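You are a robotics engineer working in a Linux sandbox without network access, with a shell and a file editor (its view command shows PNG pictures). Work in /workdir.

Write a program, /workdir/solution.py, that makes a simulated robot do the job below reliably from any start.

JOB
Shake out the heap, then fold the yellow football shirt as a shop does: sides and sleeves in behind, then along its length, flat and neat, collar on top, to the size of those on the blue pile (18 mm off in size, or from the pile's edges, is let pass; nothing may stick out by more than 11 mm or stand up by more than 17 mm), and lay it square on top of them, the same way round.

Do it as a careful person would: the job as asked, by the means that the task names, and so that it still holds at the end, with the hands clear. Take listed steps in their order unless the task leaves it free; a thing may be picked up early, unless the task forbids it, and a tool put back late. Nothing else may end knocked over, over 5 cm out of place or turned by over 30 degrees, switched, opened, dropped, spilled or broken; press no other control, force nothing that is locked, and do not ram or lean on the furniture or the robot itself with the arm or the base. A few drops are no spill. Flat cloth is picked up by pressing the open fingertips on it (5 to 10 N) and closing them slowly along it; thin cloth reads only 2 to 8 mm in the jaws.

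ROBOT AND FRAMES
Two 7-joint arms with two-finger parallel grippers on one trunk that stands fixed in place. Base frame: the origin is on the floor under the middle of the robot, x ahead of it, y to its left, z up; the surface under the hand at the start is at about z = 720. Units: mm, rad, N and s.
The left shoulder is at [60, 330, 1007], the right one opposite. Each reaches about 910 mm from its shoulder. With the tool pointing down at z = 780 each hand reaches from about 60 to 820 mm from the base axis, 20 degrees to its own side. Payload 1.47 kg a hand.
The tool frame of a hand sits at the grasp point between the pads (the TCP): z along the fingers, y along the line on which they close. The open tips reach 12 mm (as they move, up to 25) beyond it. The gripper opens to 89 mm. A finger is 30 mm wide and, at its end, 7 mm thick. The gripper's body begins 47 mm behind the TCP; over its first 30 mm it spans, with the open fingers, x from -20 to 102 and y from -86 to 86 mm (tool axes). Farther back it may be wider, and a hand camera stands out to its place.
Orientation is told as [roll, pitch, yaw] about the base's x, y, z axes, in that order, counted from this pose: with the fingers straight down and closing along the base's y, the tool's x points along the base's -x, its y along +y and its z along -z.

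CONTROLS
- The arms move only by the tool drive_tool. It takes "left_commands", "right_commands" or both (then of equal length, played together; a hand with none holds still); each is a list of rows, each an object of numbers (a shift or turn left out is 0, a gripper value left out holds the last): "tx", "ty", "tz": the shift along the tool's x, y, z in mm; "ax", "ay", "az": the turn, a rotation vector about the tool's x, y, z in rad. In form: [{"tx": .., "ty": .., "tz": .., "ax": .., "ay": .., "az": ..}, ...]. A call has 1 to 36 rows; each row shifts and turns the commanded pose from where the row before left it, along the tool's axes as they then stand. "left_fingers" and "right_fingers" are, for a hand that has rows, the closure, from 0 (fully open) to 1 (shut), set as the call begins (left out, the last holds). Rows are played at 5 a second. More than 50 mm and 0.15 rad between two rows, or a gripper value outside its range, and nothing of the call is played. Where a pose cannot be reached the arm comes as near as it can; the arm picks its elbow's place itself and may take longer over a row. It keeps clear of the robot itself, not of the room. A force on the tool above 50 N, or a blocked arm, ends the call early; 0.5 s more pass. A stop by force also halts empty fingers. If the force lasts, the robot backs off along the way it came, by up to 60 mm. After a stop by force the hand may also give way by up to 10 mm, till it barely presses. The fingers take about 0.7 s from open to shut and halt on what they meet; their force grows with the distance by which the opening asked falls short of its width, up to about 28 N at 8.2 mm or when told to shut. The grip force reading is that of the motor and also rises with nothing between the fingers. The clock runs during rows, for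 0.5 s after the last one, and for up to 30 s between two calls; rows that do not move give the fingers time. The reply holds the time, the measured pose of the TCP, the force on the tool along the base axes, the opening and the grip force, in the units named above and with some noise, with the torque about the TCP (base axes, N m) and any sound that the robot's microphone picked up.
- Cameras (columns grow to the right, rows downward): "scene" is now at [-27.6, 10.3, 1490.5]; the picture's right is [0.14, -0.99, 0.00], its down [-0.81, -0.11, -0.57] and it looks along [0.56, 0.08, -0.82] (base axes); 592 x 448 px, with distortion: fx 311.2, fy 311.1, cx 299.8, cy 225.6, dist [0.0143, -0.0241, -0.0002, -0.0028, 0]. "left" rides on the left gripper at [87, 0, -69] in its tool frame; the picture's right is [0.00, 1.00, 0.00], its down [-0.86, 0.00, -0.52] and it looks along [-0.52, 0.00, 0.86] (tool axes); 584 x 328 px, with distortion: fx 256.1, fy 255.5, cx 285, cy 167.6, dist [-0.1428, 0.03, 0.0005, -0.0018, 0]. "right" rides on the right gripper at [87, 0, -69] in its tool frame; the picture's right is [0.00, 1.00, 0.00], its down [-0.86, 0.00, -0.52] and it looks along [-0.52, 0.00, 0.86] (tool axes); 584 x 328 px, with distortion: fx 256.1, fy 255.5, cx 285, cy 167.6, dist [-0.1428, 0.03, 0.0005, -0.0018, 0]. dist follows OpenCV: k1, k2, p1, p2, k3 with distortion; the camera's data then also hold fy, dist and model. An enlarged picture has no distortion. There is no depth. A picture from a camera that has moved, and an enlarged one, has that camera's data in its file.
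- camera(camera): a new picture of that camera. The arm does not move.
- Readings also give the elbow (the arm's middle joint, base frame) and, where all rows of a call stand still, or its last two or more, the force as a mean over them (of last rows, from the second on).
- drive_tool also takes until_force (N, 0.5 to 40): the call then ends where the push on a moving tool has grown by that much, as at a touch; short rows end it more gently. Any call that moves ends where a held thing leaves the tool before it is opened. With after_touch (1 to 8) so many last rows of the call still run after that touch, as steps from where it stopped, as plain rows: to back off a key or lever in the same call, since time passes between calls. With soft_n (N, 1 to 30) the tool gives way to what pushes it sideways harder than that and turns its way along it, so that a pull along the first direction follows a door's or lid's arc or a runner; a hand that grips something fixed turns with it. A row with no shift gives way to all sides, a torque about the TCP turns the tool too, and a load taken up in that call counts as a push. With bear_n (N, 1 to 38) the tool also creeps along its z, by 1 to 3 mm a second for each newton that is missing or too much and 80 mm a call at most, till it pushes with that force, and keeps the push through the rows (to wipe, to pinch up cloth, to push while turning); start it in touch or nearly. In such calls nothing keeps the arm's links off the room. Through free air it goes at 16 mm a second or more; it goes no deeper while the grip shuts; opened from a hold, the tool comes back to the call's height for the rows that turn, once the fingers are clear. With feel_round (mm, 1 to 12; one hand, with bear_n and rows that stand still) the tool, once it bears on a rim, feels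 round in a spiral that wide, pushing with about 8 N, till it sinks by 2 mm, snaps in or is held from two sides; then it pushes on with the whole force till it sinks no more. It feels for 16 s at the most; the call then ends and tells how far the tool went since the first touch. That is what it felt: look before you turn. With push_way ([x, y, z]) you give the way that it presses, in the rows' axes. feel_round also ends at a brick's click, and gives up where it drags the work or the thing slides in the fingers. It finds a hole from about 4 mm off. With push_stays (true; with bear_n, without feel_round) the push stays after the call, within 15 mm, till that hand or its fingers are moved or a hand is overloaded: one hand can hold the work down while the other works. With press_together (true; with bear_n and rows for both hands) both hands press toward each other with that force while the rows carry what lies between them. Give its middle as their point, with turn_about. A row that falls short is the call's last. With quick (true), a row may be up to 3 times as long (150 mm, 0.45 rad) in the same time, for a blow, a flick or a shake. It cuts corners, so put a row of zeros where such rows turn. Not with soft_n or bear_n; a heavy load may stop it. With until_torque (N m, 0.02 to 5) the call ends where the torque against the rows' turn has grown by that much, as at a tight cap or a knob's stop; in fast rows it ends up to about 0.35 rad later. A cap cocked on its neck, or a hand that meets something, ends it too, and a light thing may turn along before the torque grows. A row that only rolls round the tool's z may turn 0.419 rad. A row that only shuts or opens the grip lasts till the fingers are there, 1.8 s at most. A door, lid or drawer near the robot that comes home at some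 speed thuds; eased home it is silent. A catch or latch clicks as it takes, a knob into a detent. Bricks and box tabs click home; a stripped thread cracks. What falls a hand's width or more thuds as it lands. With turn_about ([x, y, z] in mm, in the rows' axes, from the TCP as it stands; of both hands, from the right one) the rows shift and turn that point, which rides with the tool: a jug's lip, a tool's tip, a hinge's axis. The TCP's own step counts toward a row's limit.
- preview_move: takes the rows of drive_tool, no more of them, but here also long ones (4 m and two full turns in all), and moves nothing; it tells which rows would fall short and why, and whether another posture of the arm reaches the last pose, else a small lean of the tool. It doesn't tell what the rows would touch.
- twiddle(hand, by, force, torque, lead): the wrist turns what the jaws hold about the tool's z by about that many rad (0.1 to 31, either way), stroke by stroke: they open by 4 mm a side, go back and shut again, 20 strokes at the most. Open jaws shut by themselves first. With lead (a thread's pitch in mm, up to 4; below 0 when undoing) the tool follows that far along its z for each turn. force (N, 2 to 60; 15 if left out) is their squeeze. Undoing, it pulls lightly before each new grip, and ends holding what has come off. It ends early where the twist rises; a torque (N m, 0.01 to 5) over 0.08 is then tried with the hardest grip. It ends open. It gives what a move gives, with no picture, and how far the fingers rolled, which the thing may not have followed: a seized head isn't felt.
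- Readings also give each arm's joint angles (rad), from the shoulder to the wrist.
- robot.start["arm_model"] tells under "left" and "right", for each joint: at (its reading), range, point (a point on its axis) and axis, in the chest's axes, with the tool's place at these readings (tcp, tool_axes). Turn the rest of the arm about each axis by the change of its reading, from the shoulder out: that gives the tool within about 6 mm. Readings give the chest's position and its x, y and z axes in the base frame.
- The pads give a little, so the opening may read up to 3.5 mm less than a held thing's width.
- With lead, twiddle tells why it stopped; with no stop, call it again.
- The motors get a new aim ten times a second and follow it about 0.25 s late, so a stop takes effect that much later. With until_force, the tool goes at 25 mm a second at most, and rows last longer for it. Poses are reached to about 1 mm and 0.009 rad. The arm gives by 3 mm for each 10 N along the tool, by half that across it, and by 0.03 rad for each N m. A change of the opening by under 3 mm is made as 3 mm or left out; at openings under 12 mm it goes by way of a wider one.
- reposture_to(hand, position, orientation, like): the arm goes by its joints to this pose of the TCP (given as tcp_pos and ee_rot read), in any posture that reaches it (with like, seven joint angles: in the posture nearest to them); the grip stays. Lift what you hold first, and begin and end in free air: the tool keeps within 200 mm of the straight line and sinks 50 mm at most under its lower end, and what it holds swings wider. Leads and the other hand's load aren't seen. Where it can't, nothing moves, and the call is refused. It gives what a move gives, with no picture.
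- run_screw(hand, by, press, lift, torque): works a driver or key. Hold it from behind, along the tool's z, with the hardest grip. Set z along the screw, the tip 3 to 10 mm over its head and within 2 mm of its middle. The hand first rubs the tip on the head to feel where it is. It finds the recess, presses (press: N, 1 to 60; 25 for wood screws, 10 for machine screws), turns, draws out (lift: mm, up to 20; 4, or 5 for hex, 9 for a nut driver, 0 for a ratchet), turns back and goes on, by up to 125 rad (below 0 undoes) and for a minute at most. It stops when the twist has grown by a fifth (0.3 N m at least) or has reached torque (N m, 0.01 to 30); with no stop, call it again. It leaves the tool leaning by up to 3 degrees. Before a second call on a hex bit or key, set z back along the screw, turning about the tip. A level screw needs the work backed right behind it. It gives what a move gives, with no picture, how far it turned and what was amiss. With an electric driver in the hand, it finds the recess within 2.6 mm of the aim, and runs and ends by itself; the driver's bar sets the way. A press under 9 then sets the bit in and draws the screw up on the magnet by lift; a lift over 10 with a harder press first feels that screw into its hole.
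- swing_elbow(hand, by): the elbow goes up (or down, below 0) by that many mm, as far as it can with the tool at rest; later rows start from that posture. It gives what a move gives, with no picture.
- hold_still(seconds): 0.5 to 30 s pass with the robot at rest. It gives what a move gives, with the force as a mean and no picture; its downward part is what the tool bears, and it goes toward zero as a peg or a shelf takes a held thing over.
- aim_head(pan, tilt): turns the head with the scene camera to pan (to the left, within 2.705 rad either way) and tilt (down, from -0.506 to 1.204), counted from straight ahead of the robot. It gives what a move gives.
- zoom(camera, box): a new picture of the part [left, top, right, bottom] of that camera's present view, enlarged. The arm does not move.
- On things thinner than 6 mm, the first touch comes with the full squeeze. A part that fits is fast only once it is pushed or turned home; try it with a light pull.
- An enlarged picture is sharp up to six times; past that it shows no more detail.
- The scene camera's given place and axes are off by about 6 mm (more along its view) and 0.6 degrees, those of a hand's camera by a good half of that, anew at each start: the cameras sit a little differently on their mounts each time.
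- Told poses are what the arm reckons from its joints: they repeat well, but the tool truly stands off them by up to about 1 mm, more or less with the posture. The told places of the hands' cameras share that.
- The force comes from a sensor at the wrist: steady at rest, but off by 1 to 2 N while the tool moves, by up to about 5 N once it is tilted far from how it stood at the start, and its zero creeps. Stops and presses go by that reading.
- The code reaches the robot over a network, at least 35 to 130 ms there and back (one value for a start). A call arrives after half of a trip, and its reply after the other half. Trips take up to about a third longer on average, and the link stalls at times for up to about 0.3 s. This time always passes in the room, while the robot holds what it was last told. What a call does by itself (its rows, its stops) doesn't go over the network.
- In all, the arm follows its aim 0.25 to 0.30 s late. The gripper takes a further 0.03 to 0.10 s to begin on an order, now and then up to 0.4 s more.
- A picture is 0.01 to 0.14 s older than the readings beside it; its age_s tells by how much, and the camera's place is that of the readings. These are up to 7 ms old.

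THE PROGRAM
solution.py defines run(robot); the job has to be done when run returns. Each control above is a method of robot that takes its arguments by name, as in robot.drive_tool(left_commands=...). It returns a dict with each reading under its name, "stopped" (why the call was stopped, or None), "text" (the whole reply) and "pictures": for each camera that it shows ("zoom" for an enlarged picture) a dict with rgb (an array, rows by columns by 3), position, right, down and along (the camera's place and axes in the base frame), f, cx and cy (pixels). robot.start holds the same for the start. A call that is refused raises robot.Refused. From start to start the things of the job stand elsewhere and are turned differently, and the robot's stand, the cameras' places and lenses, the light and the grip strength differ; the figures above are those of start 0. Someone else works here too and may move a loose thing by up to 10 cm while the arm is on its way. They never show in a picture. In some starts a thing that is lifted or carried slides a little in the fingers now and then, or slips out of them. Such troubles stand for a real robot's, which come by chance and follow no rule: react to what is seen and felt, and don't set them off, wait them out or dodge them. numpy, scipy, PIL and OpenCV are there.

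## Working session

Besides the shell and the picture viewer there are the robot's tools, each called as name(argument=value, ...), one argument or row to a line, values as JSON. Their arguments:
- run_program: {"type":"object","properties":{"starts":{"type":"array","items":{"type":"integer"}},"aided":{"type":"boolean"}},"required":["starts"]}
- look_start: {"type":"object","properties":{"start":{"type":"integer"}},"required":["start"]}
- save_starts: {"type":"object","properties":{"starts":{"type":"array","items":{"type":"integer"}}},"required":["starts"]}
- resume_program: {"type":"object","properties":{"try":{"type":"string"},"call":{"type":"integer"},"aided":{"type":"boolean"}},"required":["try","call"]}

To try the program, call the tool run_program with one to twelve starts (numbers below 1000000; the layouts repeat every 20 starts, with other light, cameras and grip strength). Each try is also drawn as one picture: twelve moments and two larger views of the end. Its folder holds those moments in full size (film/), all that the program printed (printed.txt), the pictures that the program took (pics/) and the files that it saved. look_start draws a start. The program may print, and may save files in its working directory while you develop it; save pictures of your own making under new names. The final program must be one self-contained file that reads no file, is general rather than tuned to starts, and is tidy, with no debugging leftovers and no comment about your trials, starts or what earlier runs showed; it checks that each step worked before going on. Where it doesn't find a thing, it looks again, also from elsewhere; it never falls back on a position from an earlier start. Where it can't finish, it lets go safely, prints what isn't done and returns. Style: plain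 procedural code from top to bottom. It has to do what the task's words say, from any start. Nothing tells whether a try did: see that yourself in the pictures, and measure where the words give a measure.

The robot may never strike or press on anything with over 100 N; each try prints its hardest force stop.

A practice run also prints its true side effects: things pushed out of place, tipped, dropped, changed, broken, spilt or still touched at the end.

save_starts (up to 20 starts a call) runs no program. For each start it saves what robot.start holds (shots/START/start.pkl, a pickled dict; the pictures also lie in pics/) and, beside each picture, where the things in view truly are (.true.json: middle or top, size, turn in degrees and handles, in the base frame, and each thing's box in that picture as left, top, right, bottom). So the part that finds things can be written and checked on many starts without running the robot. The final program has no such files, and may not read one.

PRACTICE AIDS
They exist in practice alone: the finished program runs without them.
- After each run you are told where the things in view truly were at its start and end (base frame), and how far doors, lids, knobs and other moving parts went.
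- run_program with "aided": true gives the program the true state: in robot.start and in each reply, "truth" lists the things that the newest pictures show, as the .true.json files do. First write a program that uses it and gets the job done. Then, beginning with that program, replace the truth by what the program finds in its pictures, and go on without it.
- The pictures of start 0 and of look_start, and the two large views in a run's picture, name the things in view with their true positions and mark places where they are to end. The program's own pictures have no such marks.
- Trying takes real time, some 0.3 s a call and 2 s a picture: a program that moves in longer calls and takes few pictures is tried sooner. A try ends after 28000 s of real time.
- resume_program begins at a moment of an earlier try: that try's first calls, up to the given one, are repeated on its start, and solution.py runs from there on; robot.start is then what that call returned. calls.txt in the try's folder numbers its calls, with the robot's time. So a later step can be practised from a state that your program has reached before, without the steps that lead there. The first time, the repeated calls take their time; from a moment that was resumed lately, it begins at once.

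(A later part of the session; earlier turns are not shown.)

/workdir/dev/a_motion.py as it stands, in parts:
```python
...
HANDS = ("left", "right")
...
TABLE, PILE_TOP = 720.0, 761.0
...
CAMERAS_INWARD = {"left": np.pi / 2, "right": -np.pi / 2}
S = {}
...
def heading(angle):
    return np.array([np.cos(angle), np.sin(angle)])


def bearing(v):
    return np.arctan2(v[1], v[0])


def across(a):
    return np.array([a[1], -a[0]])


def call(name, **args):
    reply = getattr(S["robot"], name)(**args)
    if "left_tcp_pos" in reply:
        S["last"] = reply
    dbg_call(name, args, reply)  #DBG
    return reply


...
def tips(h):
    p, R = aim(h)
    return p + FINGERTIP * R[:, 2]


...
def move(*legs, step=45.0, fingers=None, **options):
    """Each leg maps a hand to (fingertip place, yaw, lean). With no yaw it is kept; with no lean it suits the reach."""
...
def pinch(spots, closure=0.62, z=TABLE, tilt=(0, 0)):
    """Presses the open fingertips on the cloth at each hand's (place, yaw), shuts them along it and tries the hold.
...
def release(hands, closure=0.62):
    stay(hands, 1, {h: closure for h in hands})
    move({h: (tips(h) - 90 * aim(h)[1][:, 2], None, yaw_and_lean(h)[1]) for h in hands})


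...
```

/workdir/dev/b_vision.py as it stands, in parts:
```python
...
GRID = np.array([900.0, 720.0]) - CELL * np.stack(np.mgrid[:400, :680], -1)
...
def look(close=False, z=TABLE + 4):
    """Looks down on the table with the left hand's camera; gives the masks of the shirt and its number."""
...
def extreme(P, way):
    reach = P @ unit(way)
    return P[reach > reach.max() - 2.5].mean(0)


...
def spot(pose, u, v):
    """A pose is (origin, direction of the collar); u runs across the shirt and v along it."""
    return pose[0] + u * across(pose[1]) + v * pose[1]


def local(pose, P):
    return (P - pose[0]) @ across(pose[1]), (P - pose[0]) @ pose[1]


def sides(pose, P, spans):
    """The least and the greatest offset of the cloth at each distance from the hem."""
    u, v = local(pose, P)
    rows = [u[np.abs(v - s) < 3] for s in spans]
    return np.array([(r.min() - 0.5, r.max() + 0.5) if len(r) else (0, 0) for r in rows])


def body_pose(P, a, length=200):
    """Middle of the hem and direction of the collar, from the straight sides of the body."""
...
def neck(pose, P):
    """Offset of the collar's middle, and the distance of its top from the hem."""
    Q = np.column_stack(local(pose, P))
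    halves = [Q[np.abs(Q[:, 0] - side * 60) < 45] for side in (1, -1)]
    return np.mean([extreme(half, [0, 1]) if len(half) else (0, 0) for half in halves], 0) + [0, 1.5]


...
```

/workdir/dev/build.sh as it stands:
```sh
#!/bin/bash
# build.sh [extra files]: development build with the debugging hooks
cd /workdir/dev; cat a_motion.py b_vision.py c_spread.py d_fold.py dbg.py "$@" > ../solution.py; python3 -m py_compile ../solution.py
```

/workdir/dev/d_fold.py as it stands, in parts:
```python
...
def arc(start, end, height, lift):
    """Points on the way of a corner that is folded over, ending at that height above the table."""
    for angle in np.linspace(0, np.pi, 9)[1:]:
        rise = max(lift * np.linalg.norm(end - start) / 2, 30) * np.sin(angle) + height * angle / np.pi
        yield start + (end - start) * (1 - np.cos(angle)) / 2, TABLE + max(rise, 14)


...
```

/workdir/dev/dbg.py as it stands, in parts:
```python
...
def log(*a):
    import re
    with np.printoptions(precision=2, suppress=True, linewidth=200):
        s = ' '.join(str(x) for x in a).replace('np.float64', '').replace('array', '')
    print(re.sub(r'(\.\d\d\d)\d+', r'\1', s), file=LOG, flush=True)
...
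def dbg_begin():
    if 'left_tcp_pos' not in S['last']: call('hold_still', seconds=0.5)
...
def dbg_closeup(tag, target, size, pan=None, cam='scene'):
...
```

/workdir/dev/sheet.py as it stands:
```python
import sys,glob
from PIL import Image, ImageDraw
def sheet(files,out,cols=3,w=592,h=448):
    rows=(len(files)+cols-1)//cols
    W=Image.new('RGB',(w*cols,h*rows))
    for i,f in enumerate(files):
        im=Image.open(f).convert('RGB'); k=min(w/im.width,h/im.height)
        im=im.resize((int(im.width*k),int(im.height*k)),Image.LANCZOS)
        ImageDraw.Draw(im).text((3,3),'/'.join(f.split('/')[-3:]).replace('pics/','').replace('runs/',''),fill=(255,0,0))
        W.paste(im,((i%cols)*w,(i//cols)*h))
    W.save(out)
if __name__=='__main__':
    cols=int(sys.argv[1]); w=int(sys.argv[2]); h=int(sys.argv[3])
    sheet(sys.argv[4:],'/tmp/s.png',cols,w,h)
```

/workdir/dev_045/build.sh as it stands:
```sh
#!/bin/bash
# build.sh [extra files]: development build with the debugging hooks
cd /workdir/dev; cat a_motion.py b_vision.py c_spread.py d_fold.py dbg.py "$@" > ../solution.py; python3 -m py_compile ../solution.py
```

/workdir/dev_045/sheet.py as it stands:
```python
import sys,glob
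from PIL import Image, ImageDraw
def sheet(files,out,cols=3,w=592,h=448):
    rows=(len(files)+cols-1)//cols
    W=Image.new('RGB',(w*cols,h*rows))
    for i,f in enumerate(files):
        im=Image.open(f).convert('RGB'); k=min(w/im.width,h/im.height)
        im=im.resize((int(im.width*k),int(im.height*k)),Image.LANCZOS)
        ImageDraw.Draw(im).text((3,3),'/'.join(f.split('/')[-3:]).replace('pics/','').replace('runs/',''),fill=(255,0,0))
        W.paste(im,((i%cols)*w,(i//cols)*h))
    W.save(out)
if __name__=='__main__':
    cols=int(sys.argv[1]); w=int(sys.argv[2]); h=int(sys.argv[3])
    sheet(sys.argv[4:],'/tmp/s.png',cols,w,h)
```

View /tmp/s.png

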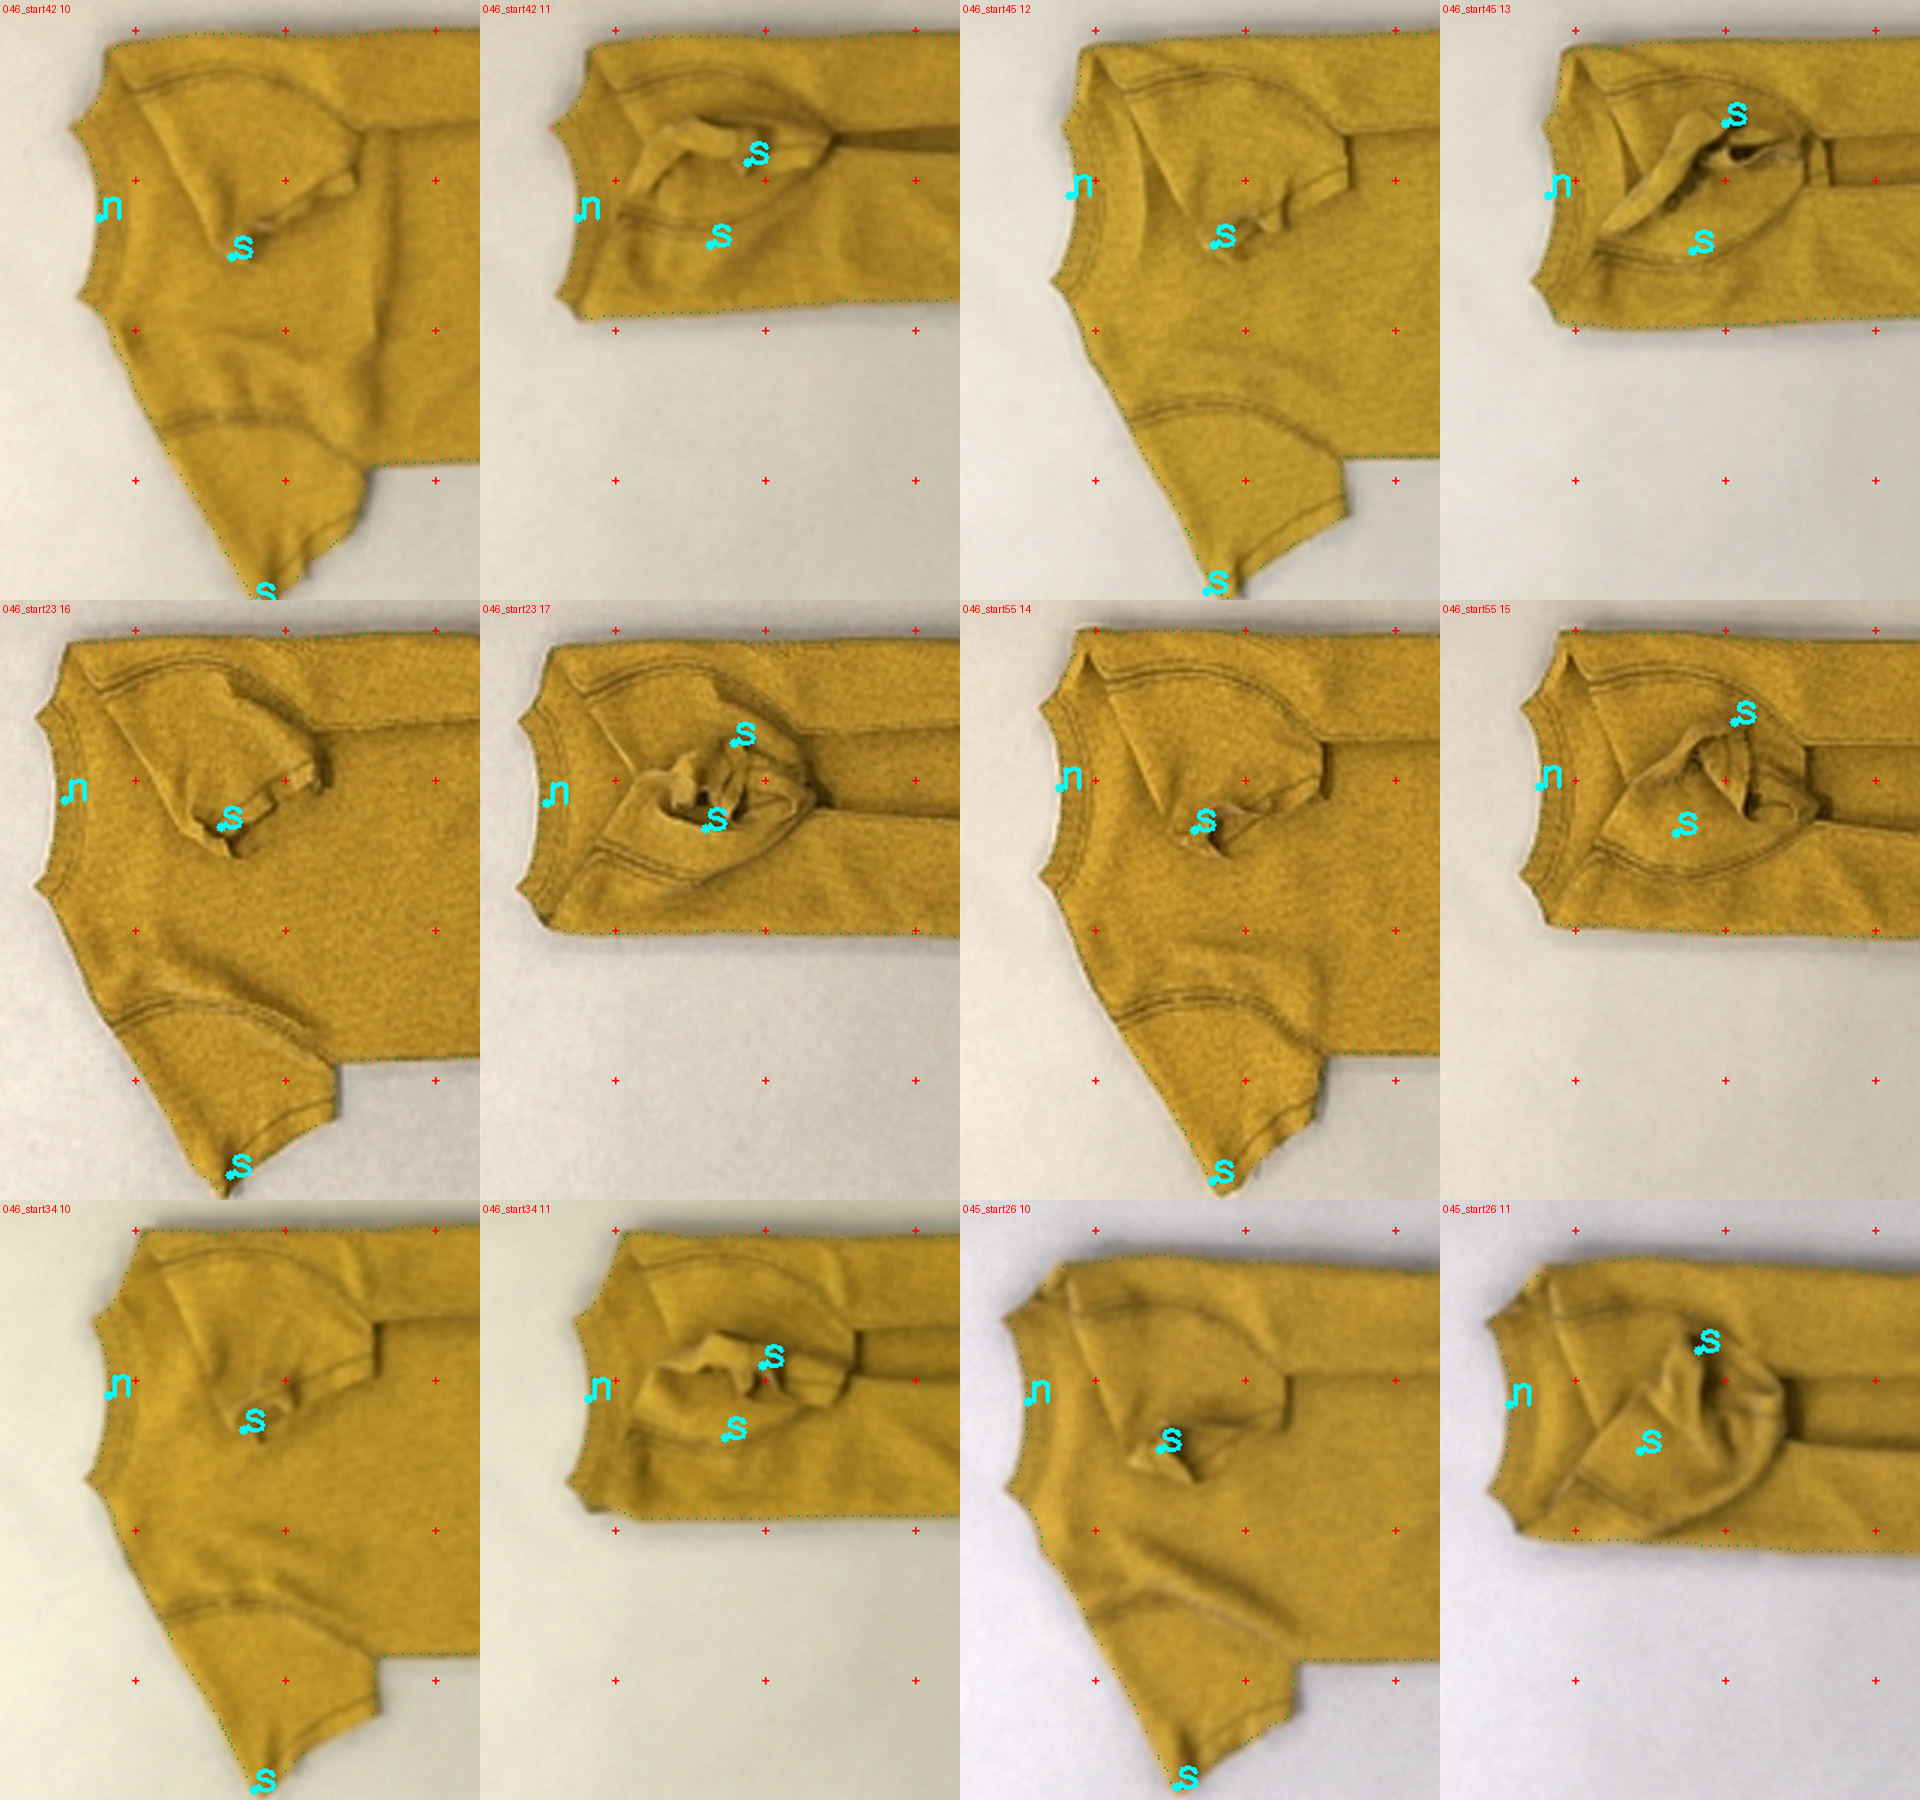

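```bash
cd /workdir/dev; R=../runs/046_start; grep -B8 -A8 "STOP" ${R}36/log.txt | cut -c1-260; grep -B6 -A8 REFUSED ${R}24/log.txt | cut -c1-220; python3 sheet.py 4 480 357 ${R}28/m{10,13,16}.png ${R}36/m14.png ${R}55/m09.png ${R}57/m08.png ${R}23/m11.png ${R}36/m11.png ${R}31/m{07,12,14}.png ${R}21/m08.png
```

```text
        l [688.5, 510.3, 807.3] [-0.005, 0.003, -2.201] F [0.3, 0.0, -0.1] o 33.5 q [-0.115, 0.82, -0.236, 1.328, 0.194, 1.018, 0.56] e [306.2, 370.8, 1170.0]
        r [369.2, 120.3, 809.0] [-0.002, 0.017, -2.398] F [-0.8, -0.1, -0.3] o 33.8 q [0.576, 0.485, 0.428, 1.927, -0.286, 0.77, 0.421] e [198.1, -214.2, 1243.8]
  #263 t=513.3 r=3577 drive_tool {'left_commands': 2, 'right_commands': 2} 
        l [687.2, 510.5, 755.1] [-0.005, 0.003, -2.201] F [0.3, -0.2, 0.0] o 33.5 q [-0.122, 0.897, -0.22, 1.349, 0.209, 0.92, 0.552] e [318.0, 373.2, 1150.0]
        r [369.5, 119.3, 757.6] [0.0, 0.017, -2.398] F [-0.9, -0.2, -0.3] o 33.8 q [0.609, 0.588, 0.38, 1.937, -0.346, 0.663, 0.459] e [215.0, -197.9, 1224.0]
  #264 t=514.8 r=3588 drive_tool {'left_commands': 4, 'right_commands': 4, 'bear_n': 6} 
        l [688.0, 510.9, 744.9] [-0.004, 0.003, -2.201] F [1.1, 0.3, 2.3] o 33.5 q [-0.126, 0.916, -0.216, 1.346, 0.213, 0.901, 0.548] e [320.1, 374.0, 1144.9]
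        r [368.9, 120.1, 748.0] [-0.002, 0.017, -2.398] F [-0.5, 0.1, 0.7] o 33.8 q [0.618, 0.609, 0.37, 1.936, -0.356, 0.642, 0.468] e [218.0, -194.0, 1219.0]
  #265 t=515.9 r=3599 drive_tool {'left_fingers': 1.0, 'right_fingers': 1.0, 'left_commands': 2, 'right_commands': 2, 'bear_n': 6} STOP stopped in row 1 (left hand): the force on the tool passed its limit at 50 N (the readings are from after the stop); the com
        l [687.7, 510.7, 745.3] [-0.004, 0.002, -2.201] F [0.2, 0.0, 1.1] o 4.3 q [-0.126, 0.916, -0.216, 1.346, 0.213, 0.904, 0.548] e [320.1, 374.0, 1144.9]
        r [369.5, 120.9, 748.2] [-0.003, 0.021, -2.398] F [-0.7, 0.0, 0.4] o 4.3 q [0.618, 0.609, 0.37, 1.936, -0.356, 0.639, 0.468] e [218.0, -194.0, 1219.0]
shut [4.3, 4.3] [([687.65, 510.8 , 719.3 ]), ([369.85, 121.33, 722.21])] [([0., 0., 0.]), ([ 0.01, -0.01,  0.  ])]
  #266 t=517.5 r=3618 drive_tool {'left_commands': 1, 'right_commands': 1} 
        l [687.8, 511.2, 766.9] [0.003, -0.003, -2.201] F [0.0, -0.2, -0.1] o 4.3 q [-0.129, 0.878, -0.218, 1.346, 0.213, 0.939, 0.545] e [315.1, 374.9, 1155.1]
        r [368.9, 120.9, 768.6] [-0.003, 0.021, -2.398] F [-0.7, -0.2, -0.4] o 4.0 q [0.604, 0.564, 0.389, 1.937, -0.332, 0.679, 0.452] e [210.8, -200.9, 1229.2]
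  #267 t=520.1 r=3650 drive_tool {'left_commands': 8, 'right_commands': 8, 'quick': True} 
        l [483.7, 395.8, 1195.9] [0.005, 0.0, -1.574] F [0.2, -0.2, -0.4] o 4.0 q [0.141, -0.084, -0.272, 1.468, -0.023, 1.749, 1.433] e [88.1, 340.0, 1302.7]
  #95 t=183.0 r=1290 drive_tool {'left_commands': 2, 'right_commands': 2} 
        l [586.2, 253.6, 832.6] [0.014, -0.038, 3.122] F [-0.3, 0.2, 0.0] o 27.0 q [0.141, 0.393, -0.005, 1.923, 0.026, 0.86, 0.101] e [219.2, 307.0, 1257.9]
        r [398.3, 254.5, 832.6] [0.017, 0.059, 3.124] F [0.0, -0.3, -0.1] o 27.4 q [0.866, 0.876, 0.325, 1.173, -0.344, 1.129, 1.244] e [213.8, -123.0, 1155.9]
  #96 t=183.9 r=1291 drive_tool {'left_commands': 1, 'right_commands': 1} 
        l [586.6, 253.2, 861.8] [0.014, -0.038, 3.122] F [-0.3, 0.1, 0.1] o 27.0 q [0.143, 0.349, -0.005, 1.897, 0.024, 0.934, 0.103] e [208.1, 308.8, 1264.0]
        r [398.4, 254.5, 861.7] [0.015, 0.059, 3.124] F [0.1, 0.1, 0.5] o 27.4 q [0.869, 0.848, 0.33, 1.138, -0.33, 1.19, 1.234] e [210.0, -126.2, 1163.9]
REFUSED it found no way there; nothing moved
  #97 t=185.8 r=1294 drive_tool {'right_commands': 6, 'quick': True} 
        r [389.4, 12.7, 973.1] [0.007, -0.002, -1.564] F [0.8, -0.9, 0.0] o 27.4 q [0.188, 0.016, 0.623, 2.009, -0.017, 1.115, -0.759] e [101.0, -291.0, 1299.1]
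  #98 t=187.3 r=1296 reposture_to {'hand': 'right', 'like': [0.3, -0.49, 0, 2.15, 0, 1.47, -1.3], 'position': [(380.0), (-230.0), (1086.0)], 'orientation': [(0.0), (0.0), (-1.570)]} 
        r [379.7, -230.1, 1086.3] [0.007, 0.002, -1.572] F [0.1, 0.0, 0.0] o 27.4 q [0.3, -0.489, 0.003, 2.161, 0.0, 1.461, -1.265] e [-27.0, -357.1, 1290.0]
  #99 t=188.9 r=1298 reposture_to {'hand': 'left', 'like': [0.2, -0.2, 0, 1.26, -0.08, 1.72, 0.18], 'position': [(470.084), (270.0), (1330.423)], 'orientation': [(0.0), (0.349), (3.141)]} 
        l [469.4, 269.9, 1331.3] [-0.002, 0.356, 3.138] F [-0.3, 0.1, 0.3] o 27.0 q [0.164, -0.199, 0.017, 1.271, -0.061, 1.717, 0.159] e [54.0, 329.9, 1305.0]
  #100 t=190.3 r=1300 drive_tool {'left_fingers': 0.0, 'left_commands': 2} 
        l [470.0, 269.8, 1330.1] [-0.002, 0.349, 3.138] F [0.1, -0.1, -0.1] o 88.9 q [0.162, -0.192, 0.017, 1.264, -0.059, 1.726, 0.157] e [56.1, 330.1, 1305.1]
```

View /tmp/s.png

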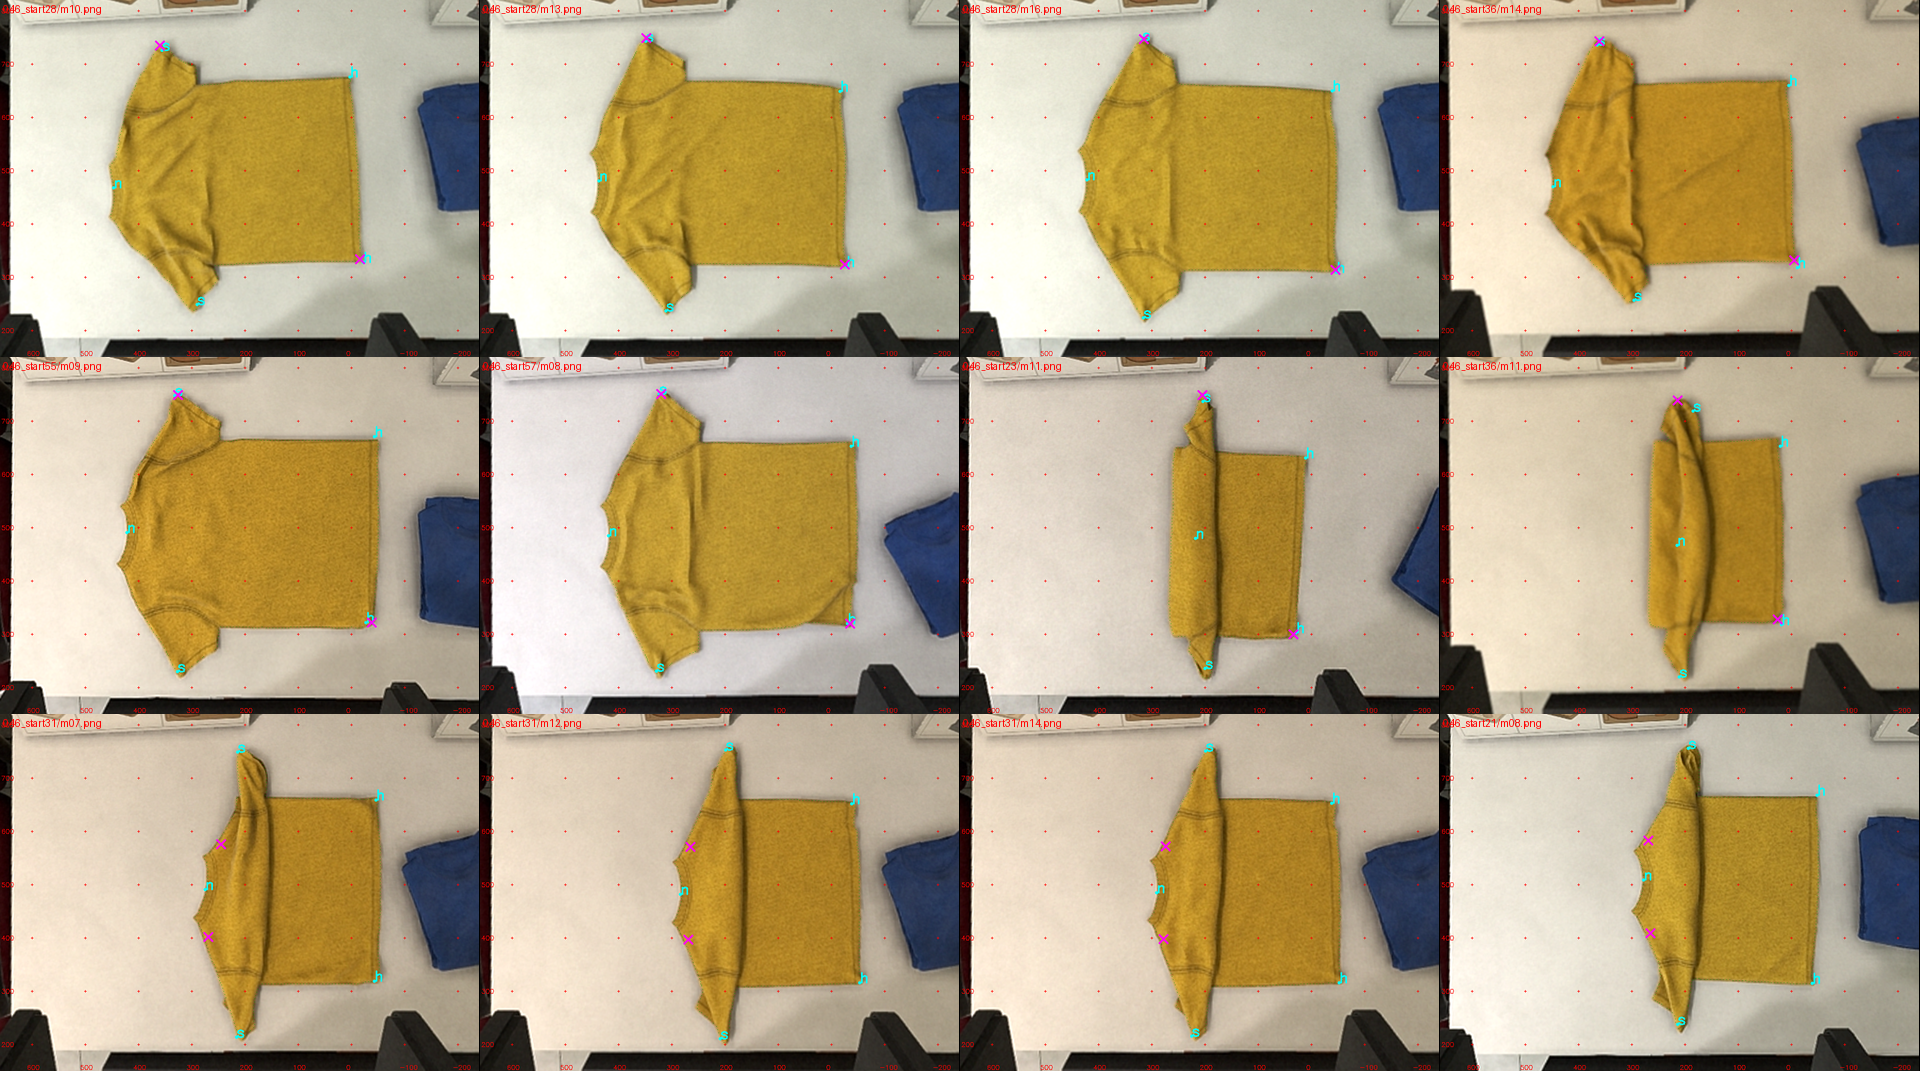

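```bash
cd /workdir/dev; R=../runs/046_start; grep -E '^(look|fit|held|taut)' ${R}32/log.txt | tr '\n' ' ' | sed 's/look/\nlook/g' | cut -c1-170; grep -E '^(look|fit|held|taut)' ${R}36/log.txt | tr '\n' ' ' | sed 's/look/\nlook/g' | cut -c1-170 | head -12; grep -h "^crosswise" ${R}28/log.txt ${R}36/log.txt ${R}24/log.txt | grep -E "misfit (1|2).\." | sed 's/.*misfit//'; python3 sheet.py 4 480 357 ${R}32/m{03,04,05,06,07,08,09,10,11,12,13,14,15,16}.png
```

```text
look 1 call 4 t 6.9 
look 2 call 18 t 34.1 
look 3 call 32 t 56.4 taut 506.911 4.8 
look 4 call 52 t 93.8 fit 0.873 494.703 held [('hem', -1)] free [('sleeve', 1), ('sleeve', -1), ('hem', 1)] 
look 5 call 66 t 123.1 taut 526.788 4.2 
look 6 call 86 t 156.3 fit 0.810 547.403 held [('hem', -1)] free [('sleeve', 1), ('sleeve', -1), ('hem', 1)] 
look 7 call 100 t 182.0 taut 564 4.1 
look 8 call 121 t 218.2 fit 0.938 523.657 held [('hem', -1)] free [('sleeve', 1), ('sleeve', -1)] 
look 9 call 135 t 246.0 taut 501.445 7.2 
look 10 call 155 t 280.3 fit 0.922 490.073 held [('hem', 1)] free [('sleeve', -1), ('hem', -1)] 
look 11 call 169 t 309.5 taut 552.602 6.5 
look 12 call 190 t 347.6 fit 0.568 539.858 held [] free [] 
look 13 call 204 t 377.2 taut 422.645 5.6 
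look 14 call 225 t 415.6 fit 0.834 446.343 held [('hem', 1)] free [('sleeve', 1)] 
look 15 call 239 t 440.6 taut 564 3.6 
look 16 call 260 t 477.3 fit 0.930 549.558 held [('sleeve', 1), ('sleeve', -1)] free [('hem', 1), ('hem', -1)] taut 564 4.1 
look 17 call 283 t 516.2 taut 564 1.299 
look 18 call 305 t 550.3 fit 0.926 566.335 held [('sleeve', -1), ('hem', 1)] free [('sleeve', 1)] taut 550 5.2 
look 19 call 327 t 593.5 
look 20 call 340 t 619.5 
look 21 call 344 t 622.9 

look 1 call 4 t 7.5 
look 2 call 18 t 33.7 
look 3 call 32 t 64.0 taut 541.577 4.9 
look 4 call 53 t 102.8 fit 0.877 513.714 held [] free [('sleeve', 1), ('sleeve', -1), ('hem', 1), ('hem', -1)] 
look 5 call 67 t 132.3 taut 534.147 4.800 
look 6 call 88 t 172.3 fit 0.859 529.777 held [('hem', -1)] free [('sleeve', 1), ('sleeve', -1), ('hem', 1)] 
look 7 call 102 t 203.5 taut 548.376 5.1 
look 8 call 124 t 242.0 fit 0.945 526.092 held [('hem', -1)] free [('sleeve', 1), ('sleeve', -1), ('hem', 1)] 
look 9 call 138 t 273.6 taut 524.095 5.7 
look 10 call 159 t 312.6 fit 0.942 515.381 held [('sleeve', 1), ('sleeve', -1)] free [('hem', 1), ('hem', -1)] taut 536.306 4.500 
look 11 call 181 t 355.5 taut 564 3.4 
 15.231 [(4428.0), (5020.0)]
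 18.0 [(5028.0), (6364.0)]
 18.110 [(5784.0), (7196.0)]
 20.591 [(5620.0), (3560.0)]
 14.0 [(6116.0), (5964.0)]
 14.0 [(6132.0), (5628.0)]
```

View /tmp/s.png

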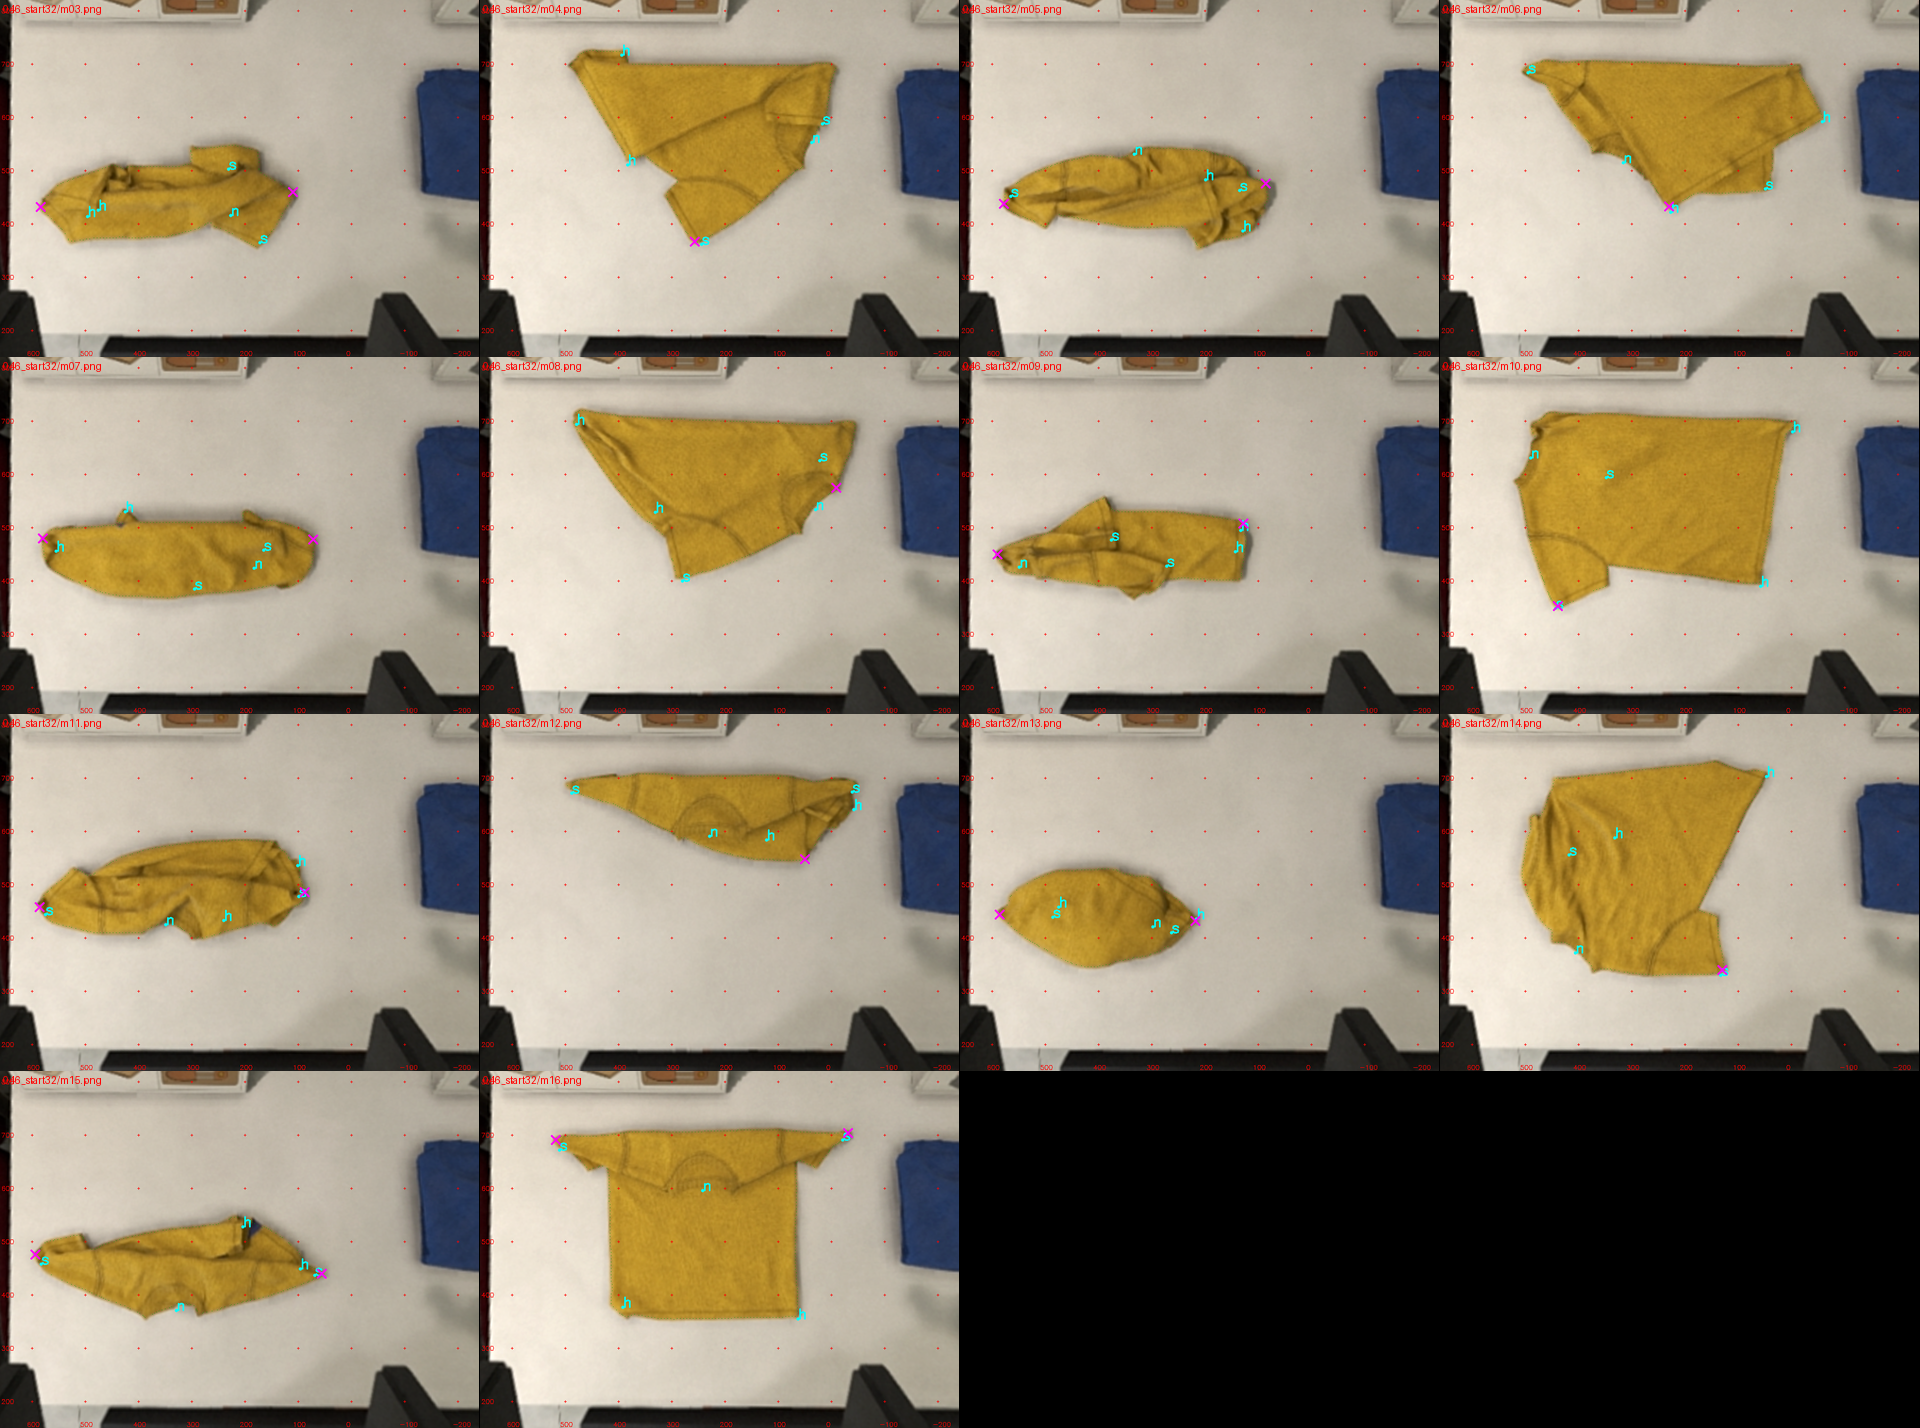

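```bash
cd /workdir/dev; cat > e47.py <<'E'
def run(robot):
    S.update(robot=robot, last=robot.start, aim={})
    dbg_begin()
    side = -1; extra = 0
    slant = V.get('slant', 1.0)
    into, along = np.array([[-side * np.cos(slant), -np.sin(slant)], [-side * np.sin(slant), np.cos(slant)]])
    P = GRID[look(True, TABLE + 5)[0]]
    pose = body_pose(P, heading(np.pi / 2))
    far = sides(pose, P, [30, 60, 340, 380])[:, 1]
    at_hem, at_sleeve = far[:2].mean() - V.get('wh', 197), (far[2:].mean() - 213 + neck(pose, P)[0] - 105) / 2 - V.get('ws', 0)
    tip = local(pose, extreme(P, side * across(pose[1]) + 0.2 * pose[1]))
    grip = tip + (10 + extra) * into + V.get('al', 8) * along
    edge = sides(pose, P, [15, 20, 25])[:, (side + 1) // 2].mean()
    log('fold', V, side, 'tip', tip, 'edge', edge, 'line', at_hem, at_sleeve, 'neck', neck(pose, P))
    yaws = {h: CAMERAS_INWARD[h] + bearing(pose[1]) - np.pi / 2 for h in HANDS}
    if pinch({"left": (spot(pose, *grip), yaws["left"] - slant),
              "right": (spot(pose, edge - side * (9 + extra), 18), yaws["right"])}, 0.7):
        u, v = grip + 10 * into
        sleeve = arc(tips("left")[:2], spot(pose, 2 * at_sleeve - u, v + V.get('dv', 2)), V.get('h', 24), V.get('lift', 0.8))
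        hem = arc(tips("right")[:2], spot(pose, 2 * at_hem - edge + side * (26 + extra), 21), 14, V.get('hlift', 0.8))
        turns = yaws["left"] - slant + V.get('turn', 2 * slant) * np.linspace(0, 1, 9)[1:]
        legs = [{"left": ([*p, y], yaw), "right": ([*q, z],)} for (p, y), (q, z), yaw in zip(sleeve, hem, turns)]
        if V.get('pics'):
            call('aim_head', pan=0.5, tilt=1.0)
            for k, leg in enumerate(legs):
                move(leg, step=25)
                if k in (1, 3, 4, 5, 6, 7): dbg_closeup('arc%d' % k, [420, 190, 760], 620)
        else:
            move(*legs, step=25)
        release(HANDS, 0.7)
    P = GRID[look(True, TABLE + 8)[0]]
    pose = body_pose(P, heading(np.pi / 2), 410)
    log('strip', np.ptp(sides(pose, P, np.arange(20, 460, 40)), axis=1), neck(pose, P), 'top', S.get('truth', {}).get('top_z'))
E
echo "V=dict(pics=1)" > v.py; ./build.sh e47.py v.py
```

```text
(no output)
```

resume_program(
  try="046_start42",
  call=151,
  aided=true,
)

```text
start 42: the program ran to its end; ended at 321 s after 37 calls; force stops 0; side effects: none; picture: runs/047_start42/film.png
truly, at the start (base frame, mm): yellow football shirt middle [451.0, 50.0, 755.0], its own corners (two of the hem, then the upper outer ends) [[532.0, 45.0, 722.0], [456.0, 27.0, 721.0], [434.0, 148.0, 721.0], [512.0, -23.0, 723.0]], the middle of its top edge [360.0, 103.0, 721.0], 17% lying open; folded blue shirt middle [458.0, -218.0, 751.0], turned -99.0 degrees; folded blue shirt middle [455.0, -232.0, 730.0], turned -101.0 degrees; leaflet middle [869.0, 410.0, 853.0], turned -90.0 degrees
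truly, at the end (base frame, mm): yellow football shirt middle [501.0, 215.0, 728.0], its own corners (two of the hem, then the upper outer ends) [[529.0, -34.0, 731.0], [503.0, -31.0, 735.0], [510.0, 310.0, 760.0], [454.0, 336.0, 738.0]], the middle of its top edge [475.0, 425.0, 722.0], 47% lying open; folded blue shirt middle [458.0, -218.0, 751.0], turned -99.0 degrees; folded blue shirt middle [455.0, -232.0, 730.0], turned -101.0 degrees
```

```bash
cd /workdir/dev; R=$(ls -d ../runs/047*); grep -E '^(fold|strip|shut)' $R/log.txt; python3 sheet.py 3 640 484 $R/c_arc*.png $R/m02.png
```

```text
fold {'pics': 1} -1 tip ((-234.721), (363.562)) edge -141.213 line -55.403 -70.596 neck [ 31.47 476.99]
shut [3.6, 2.8] [([229.65, 309.49, 726.38]), ([334.07, -25.06, 721.  ])] [([-0.23,  0.33,  0.  ]), ([0., 0., 0.])]
strip [177.06 179.06 179.06 179.06 179.06 179.06 179.06 177.06 179.06 183.06 183.06] [-24.62 477.21] top 765.0
```

View /tmp/s.png

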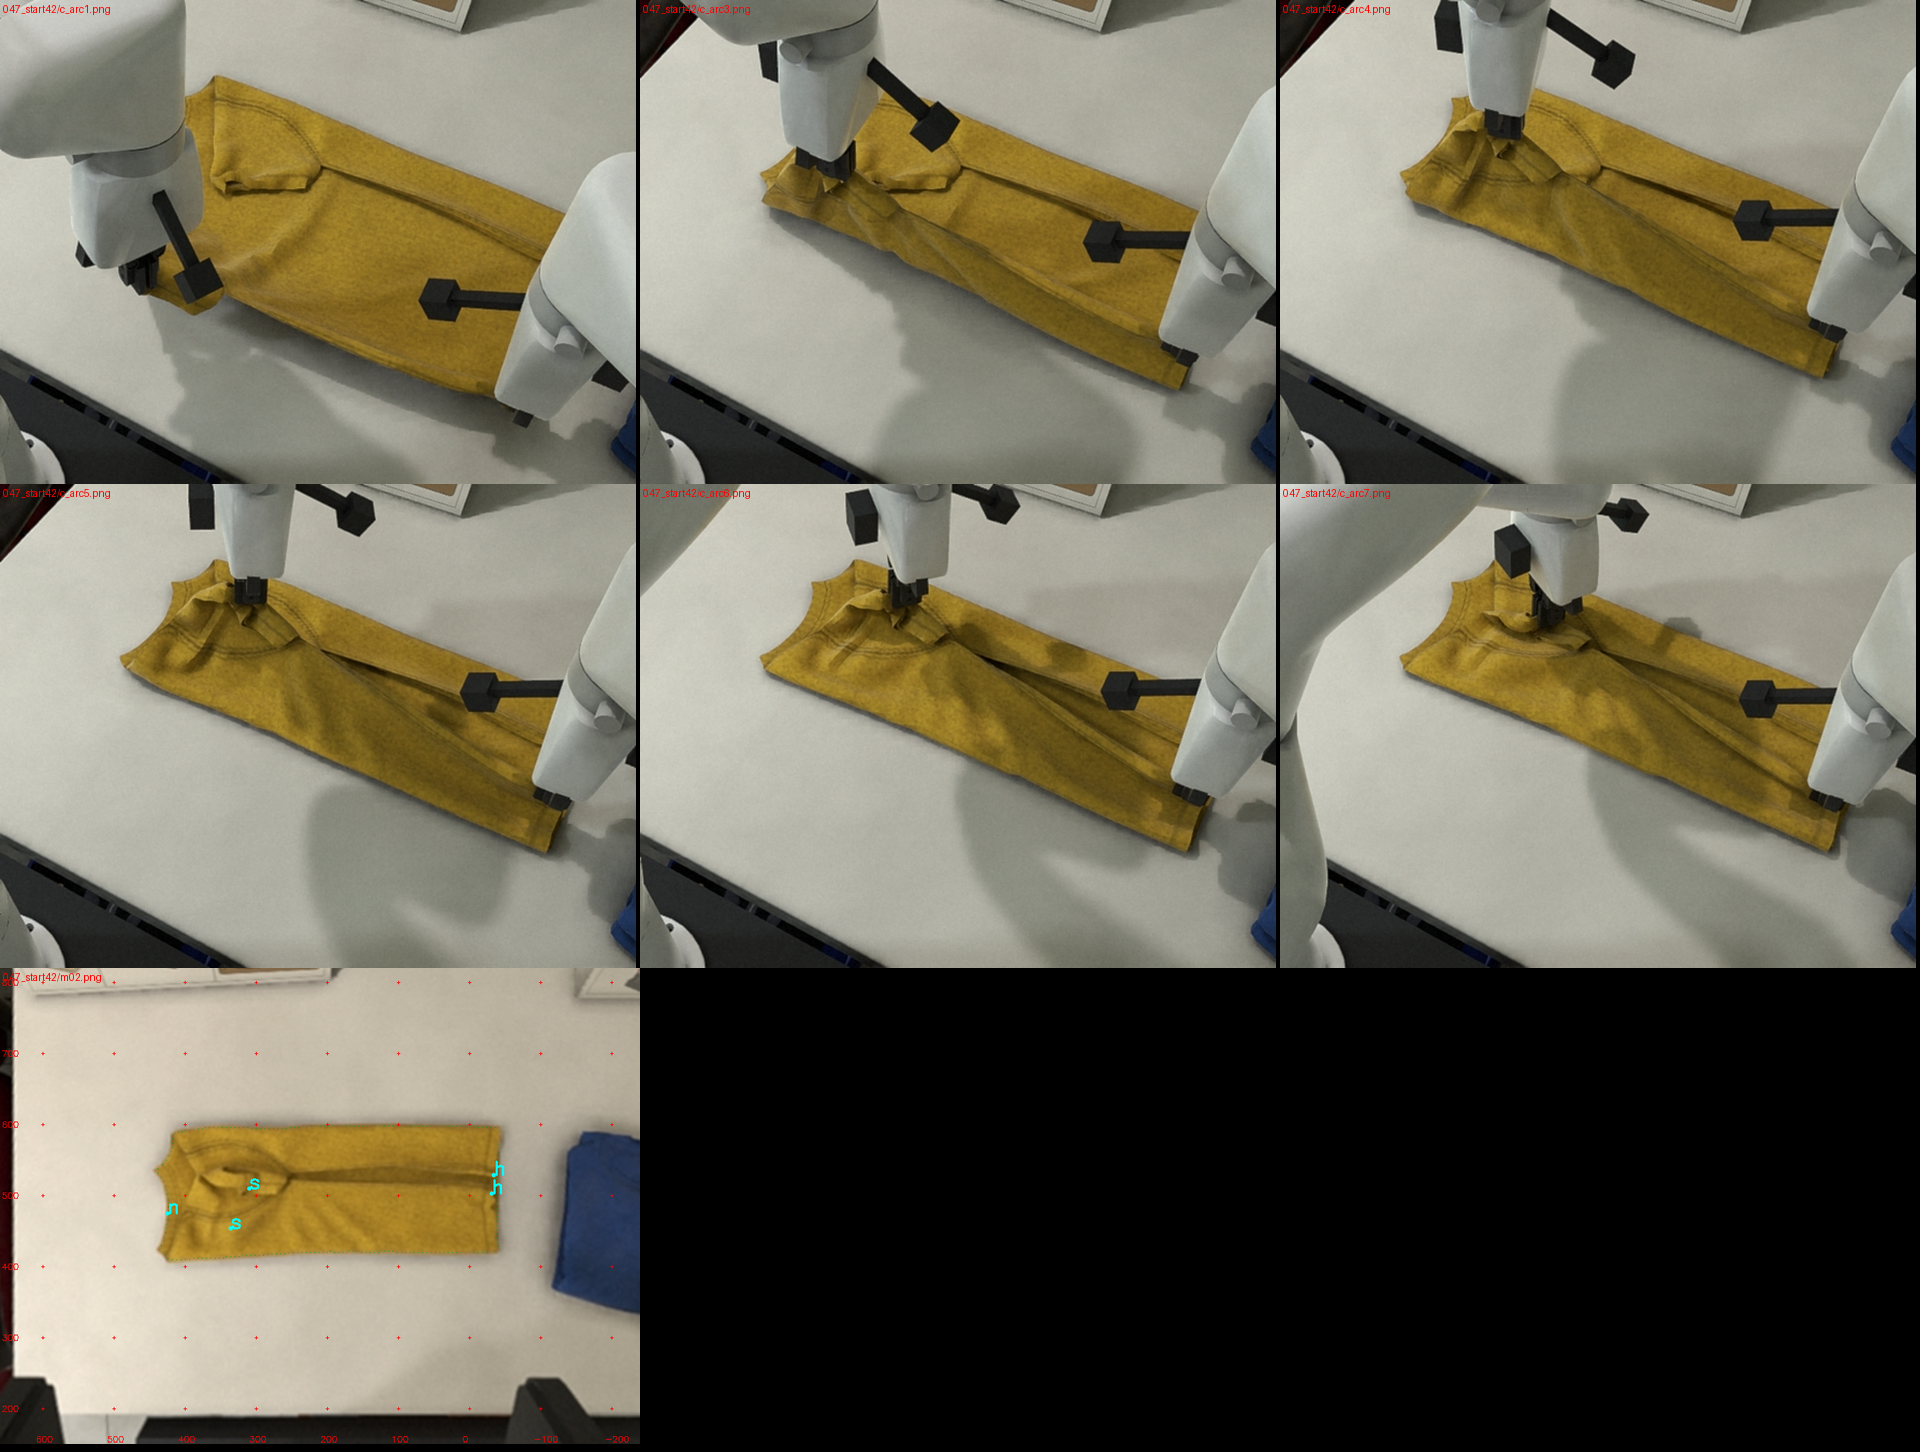

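```bash
cd /workdir/dev; echo "V=dict(al=-2, lift=0.55, hlift=0.7)" > v.py; ./build.sh e47.py v.py
```

```text
(no output)
```

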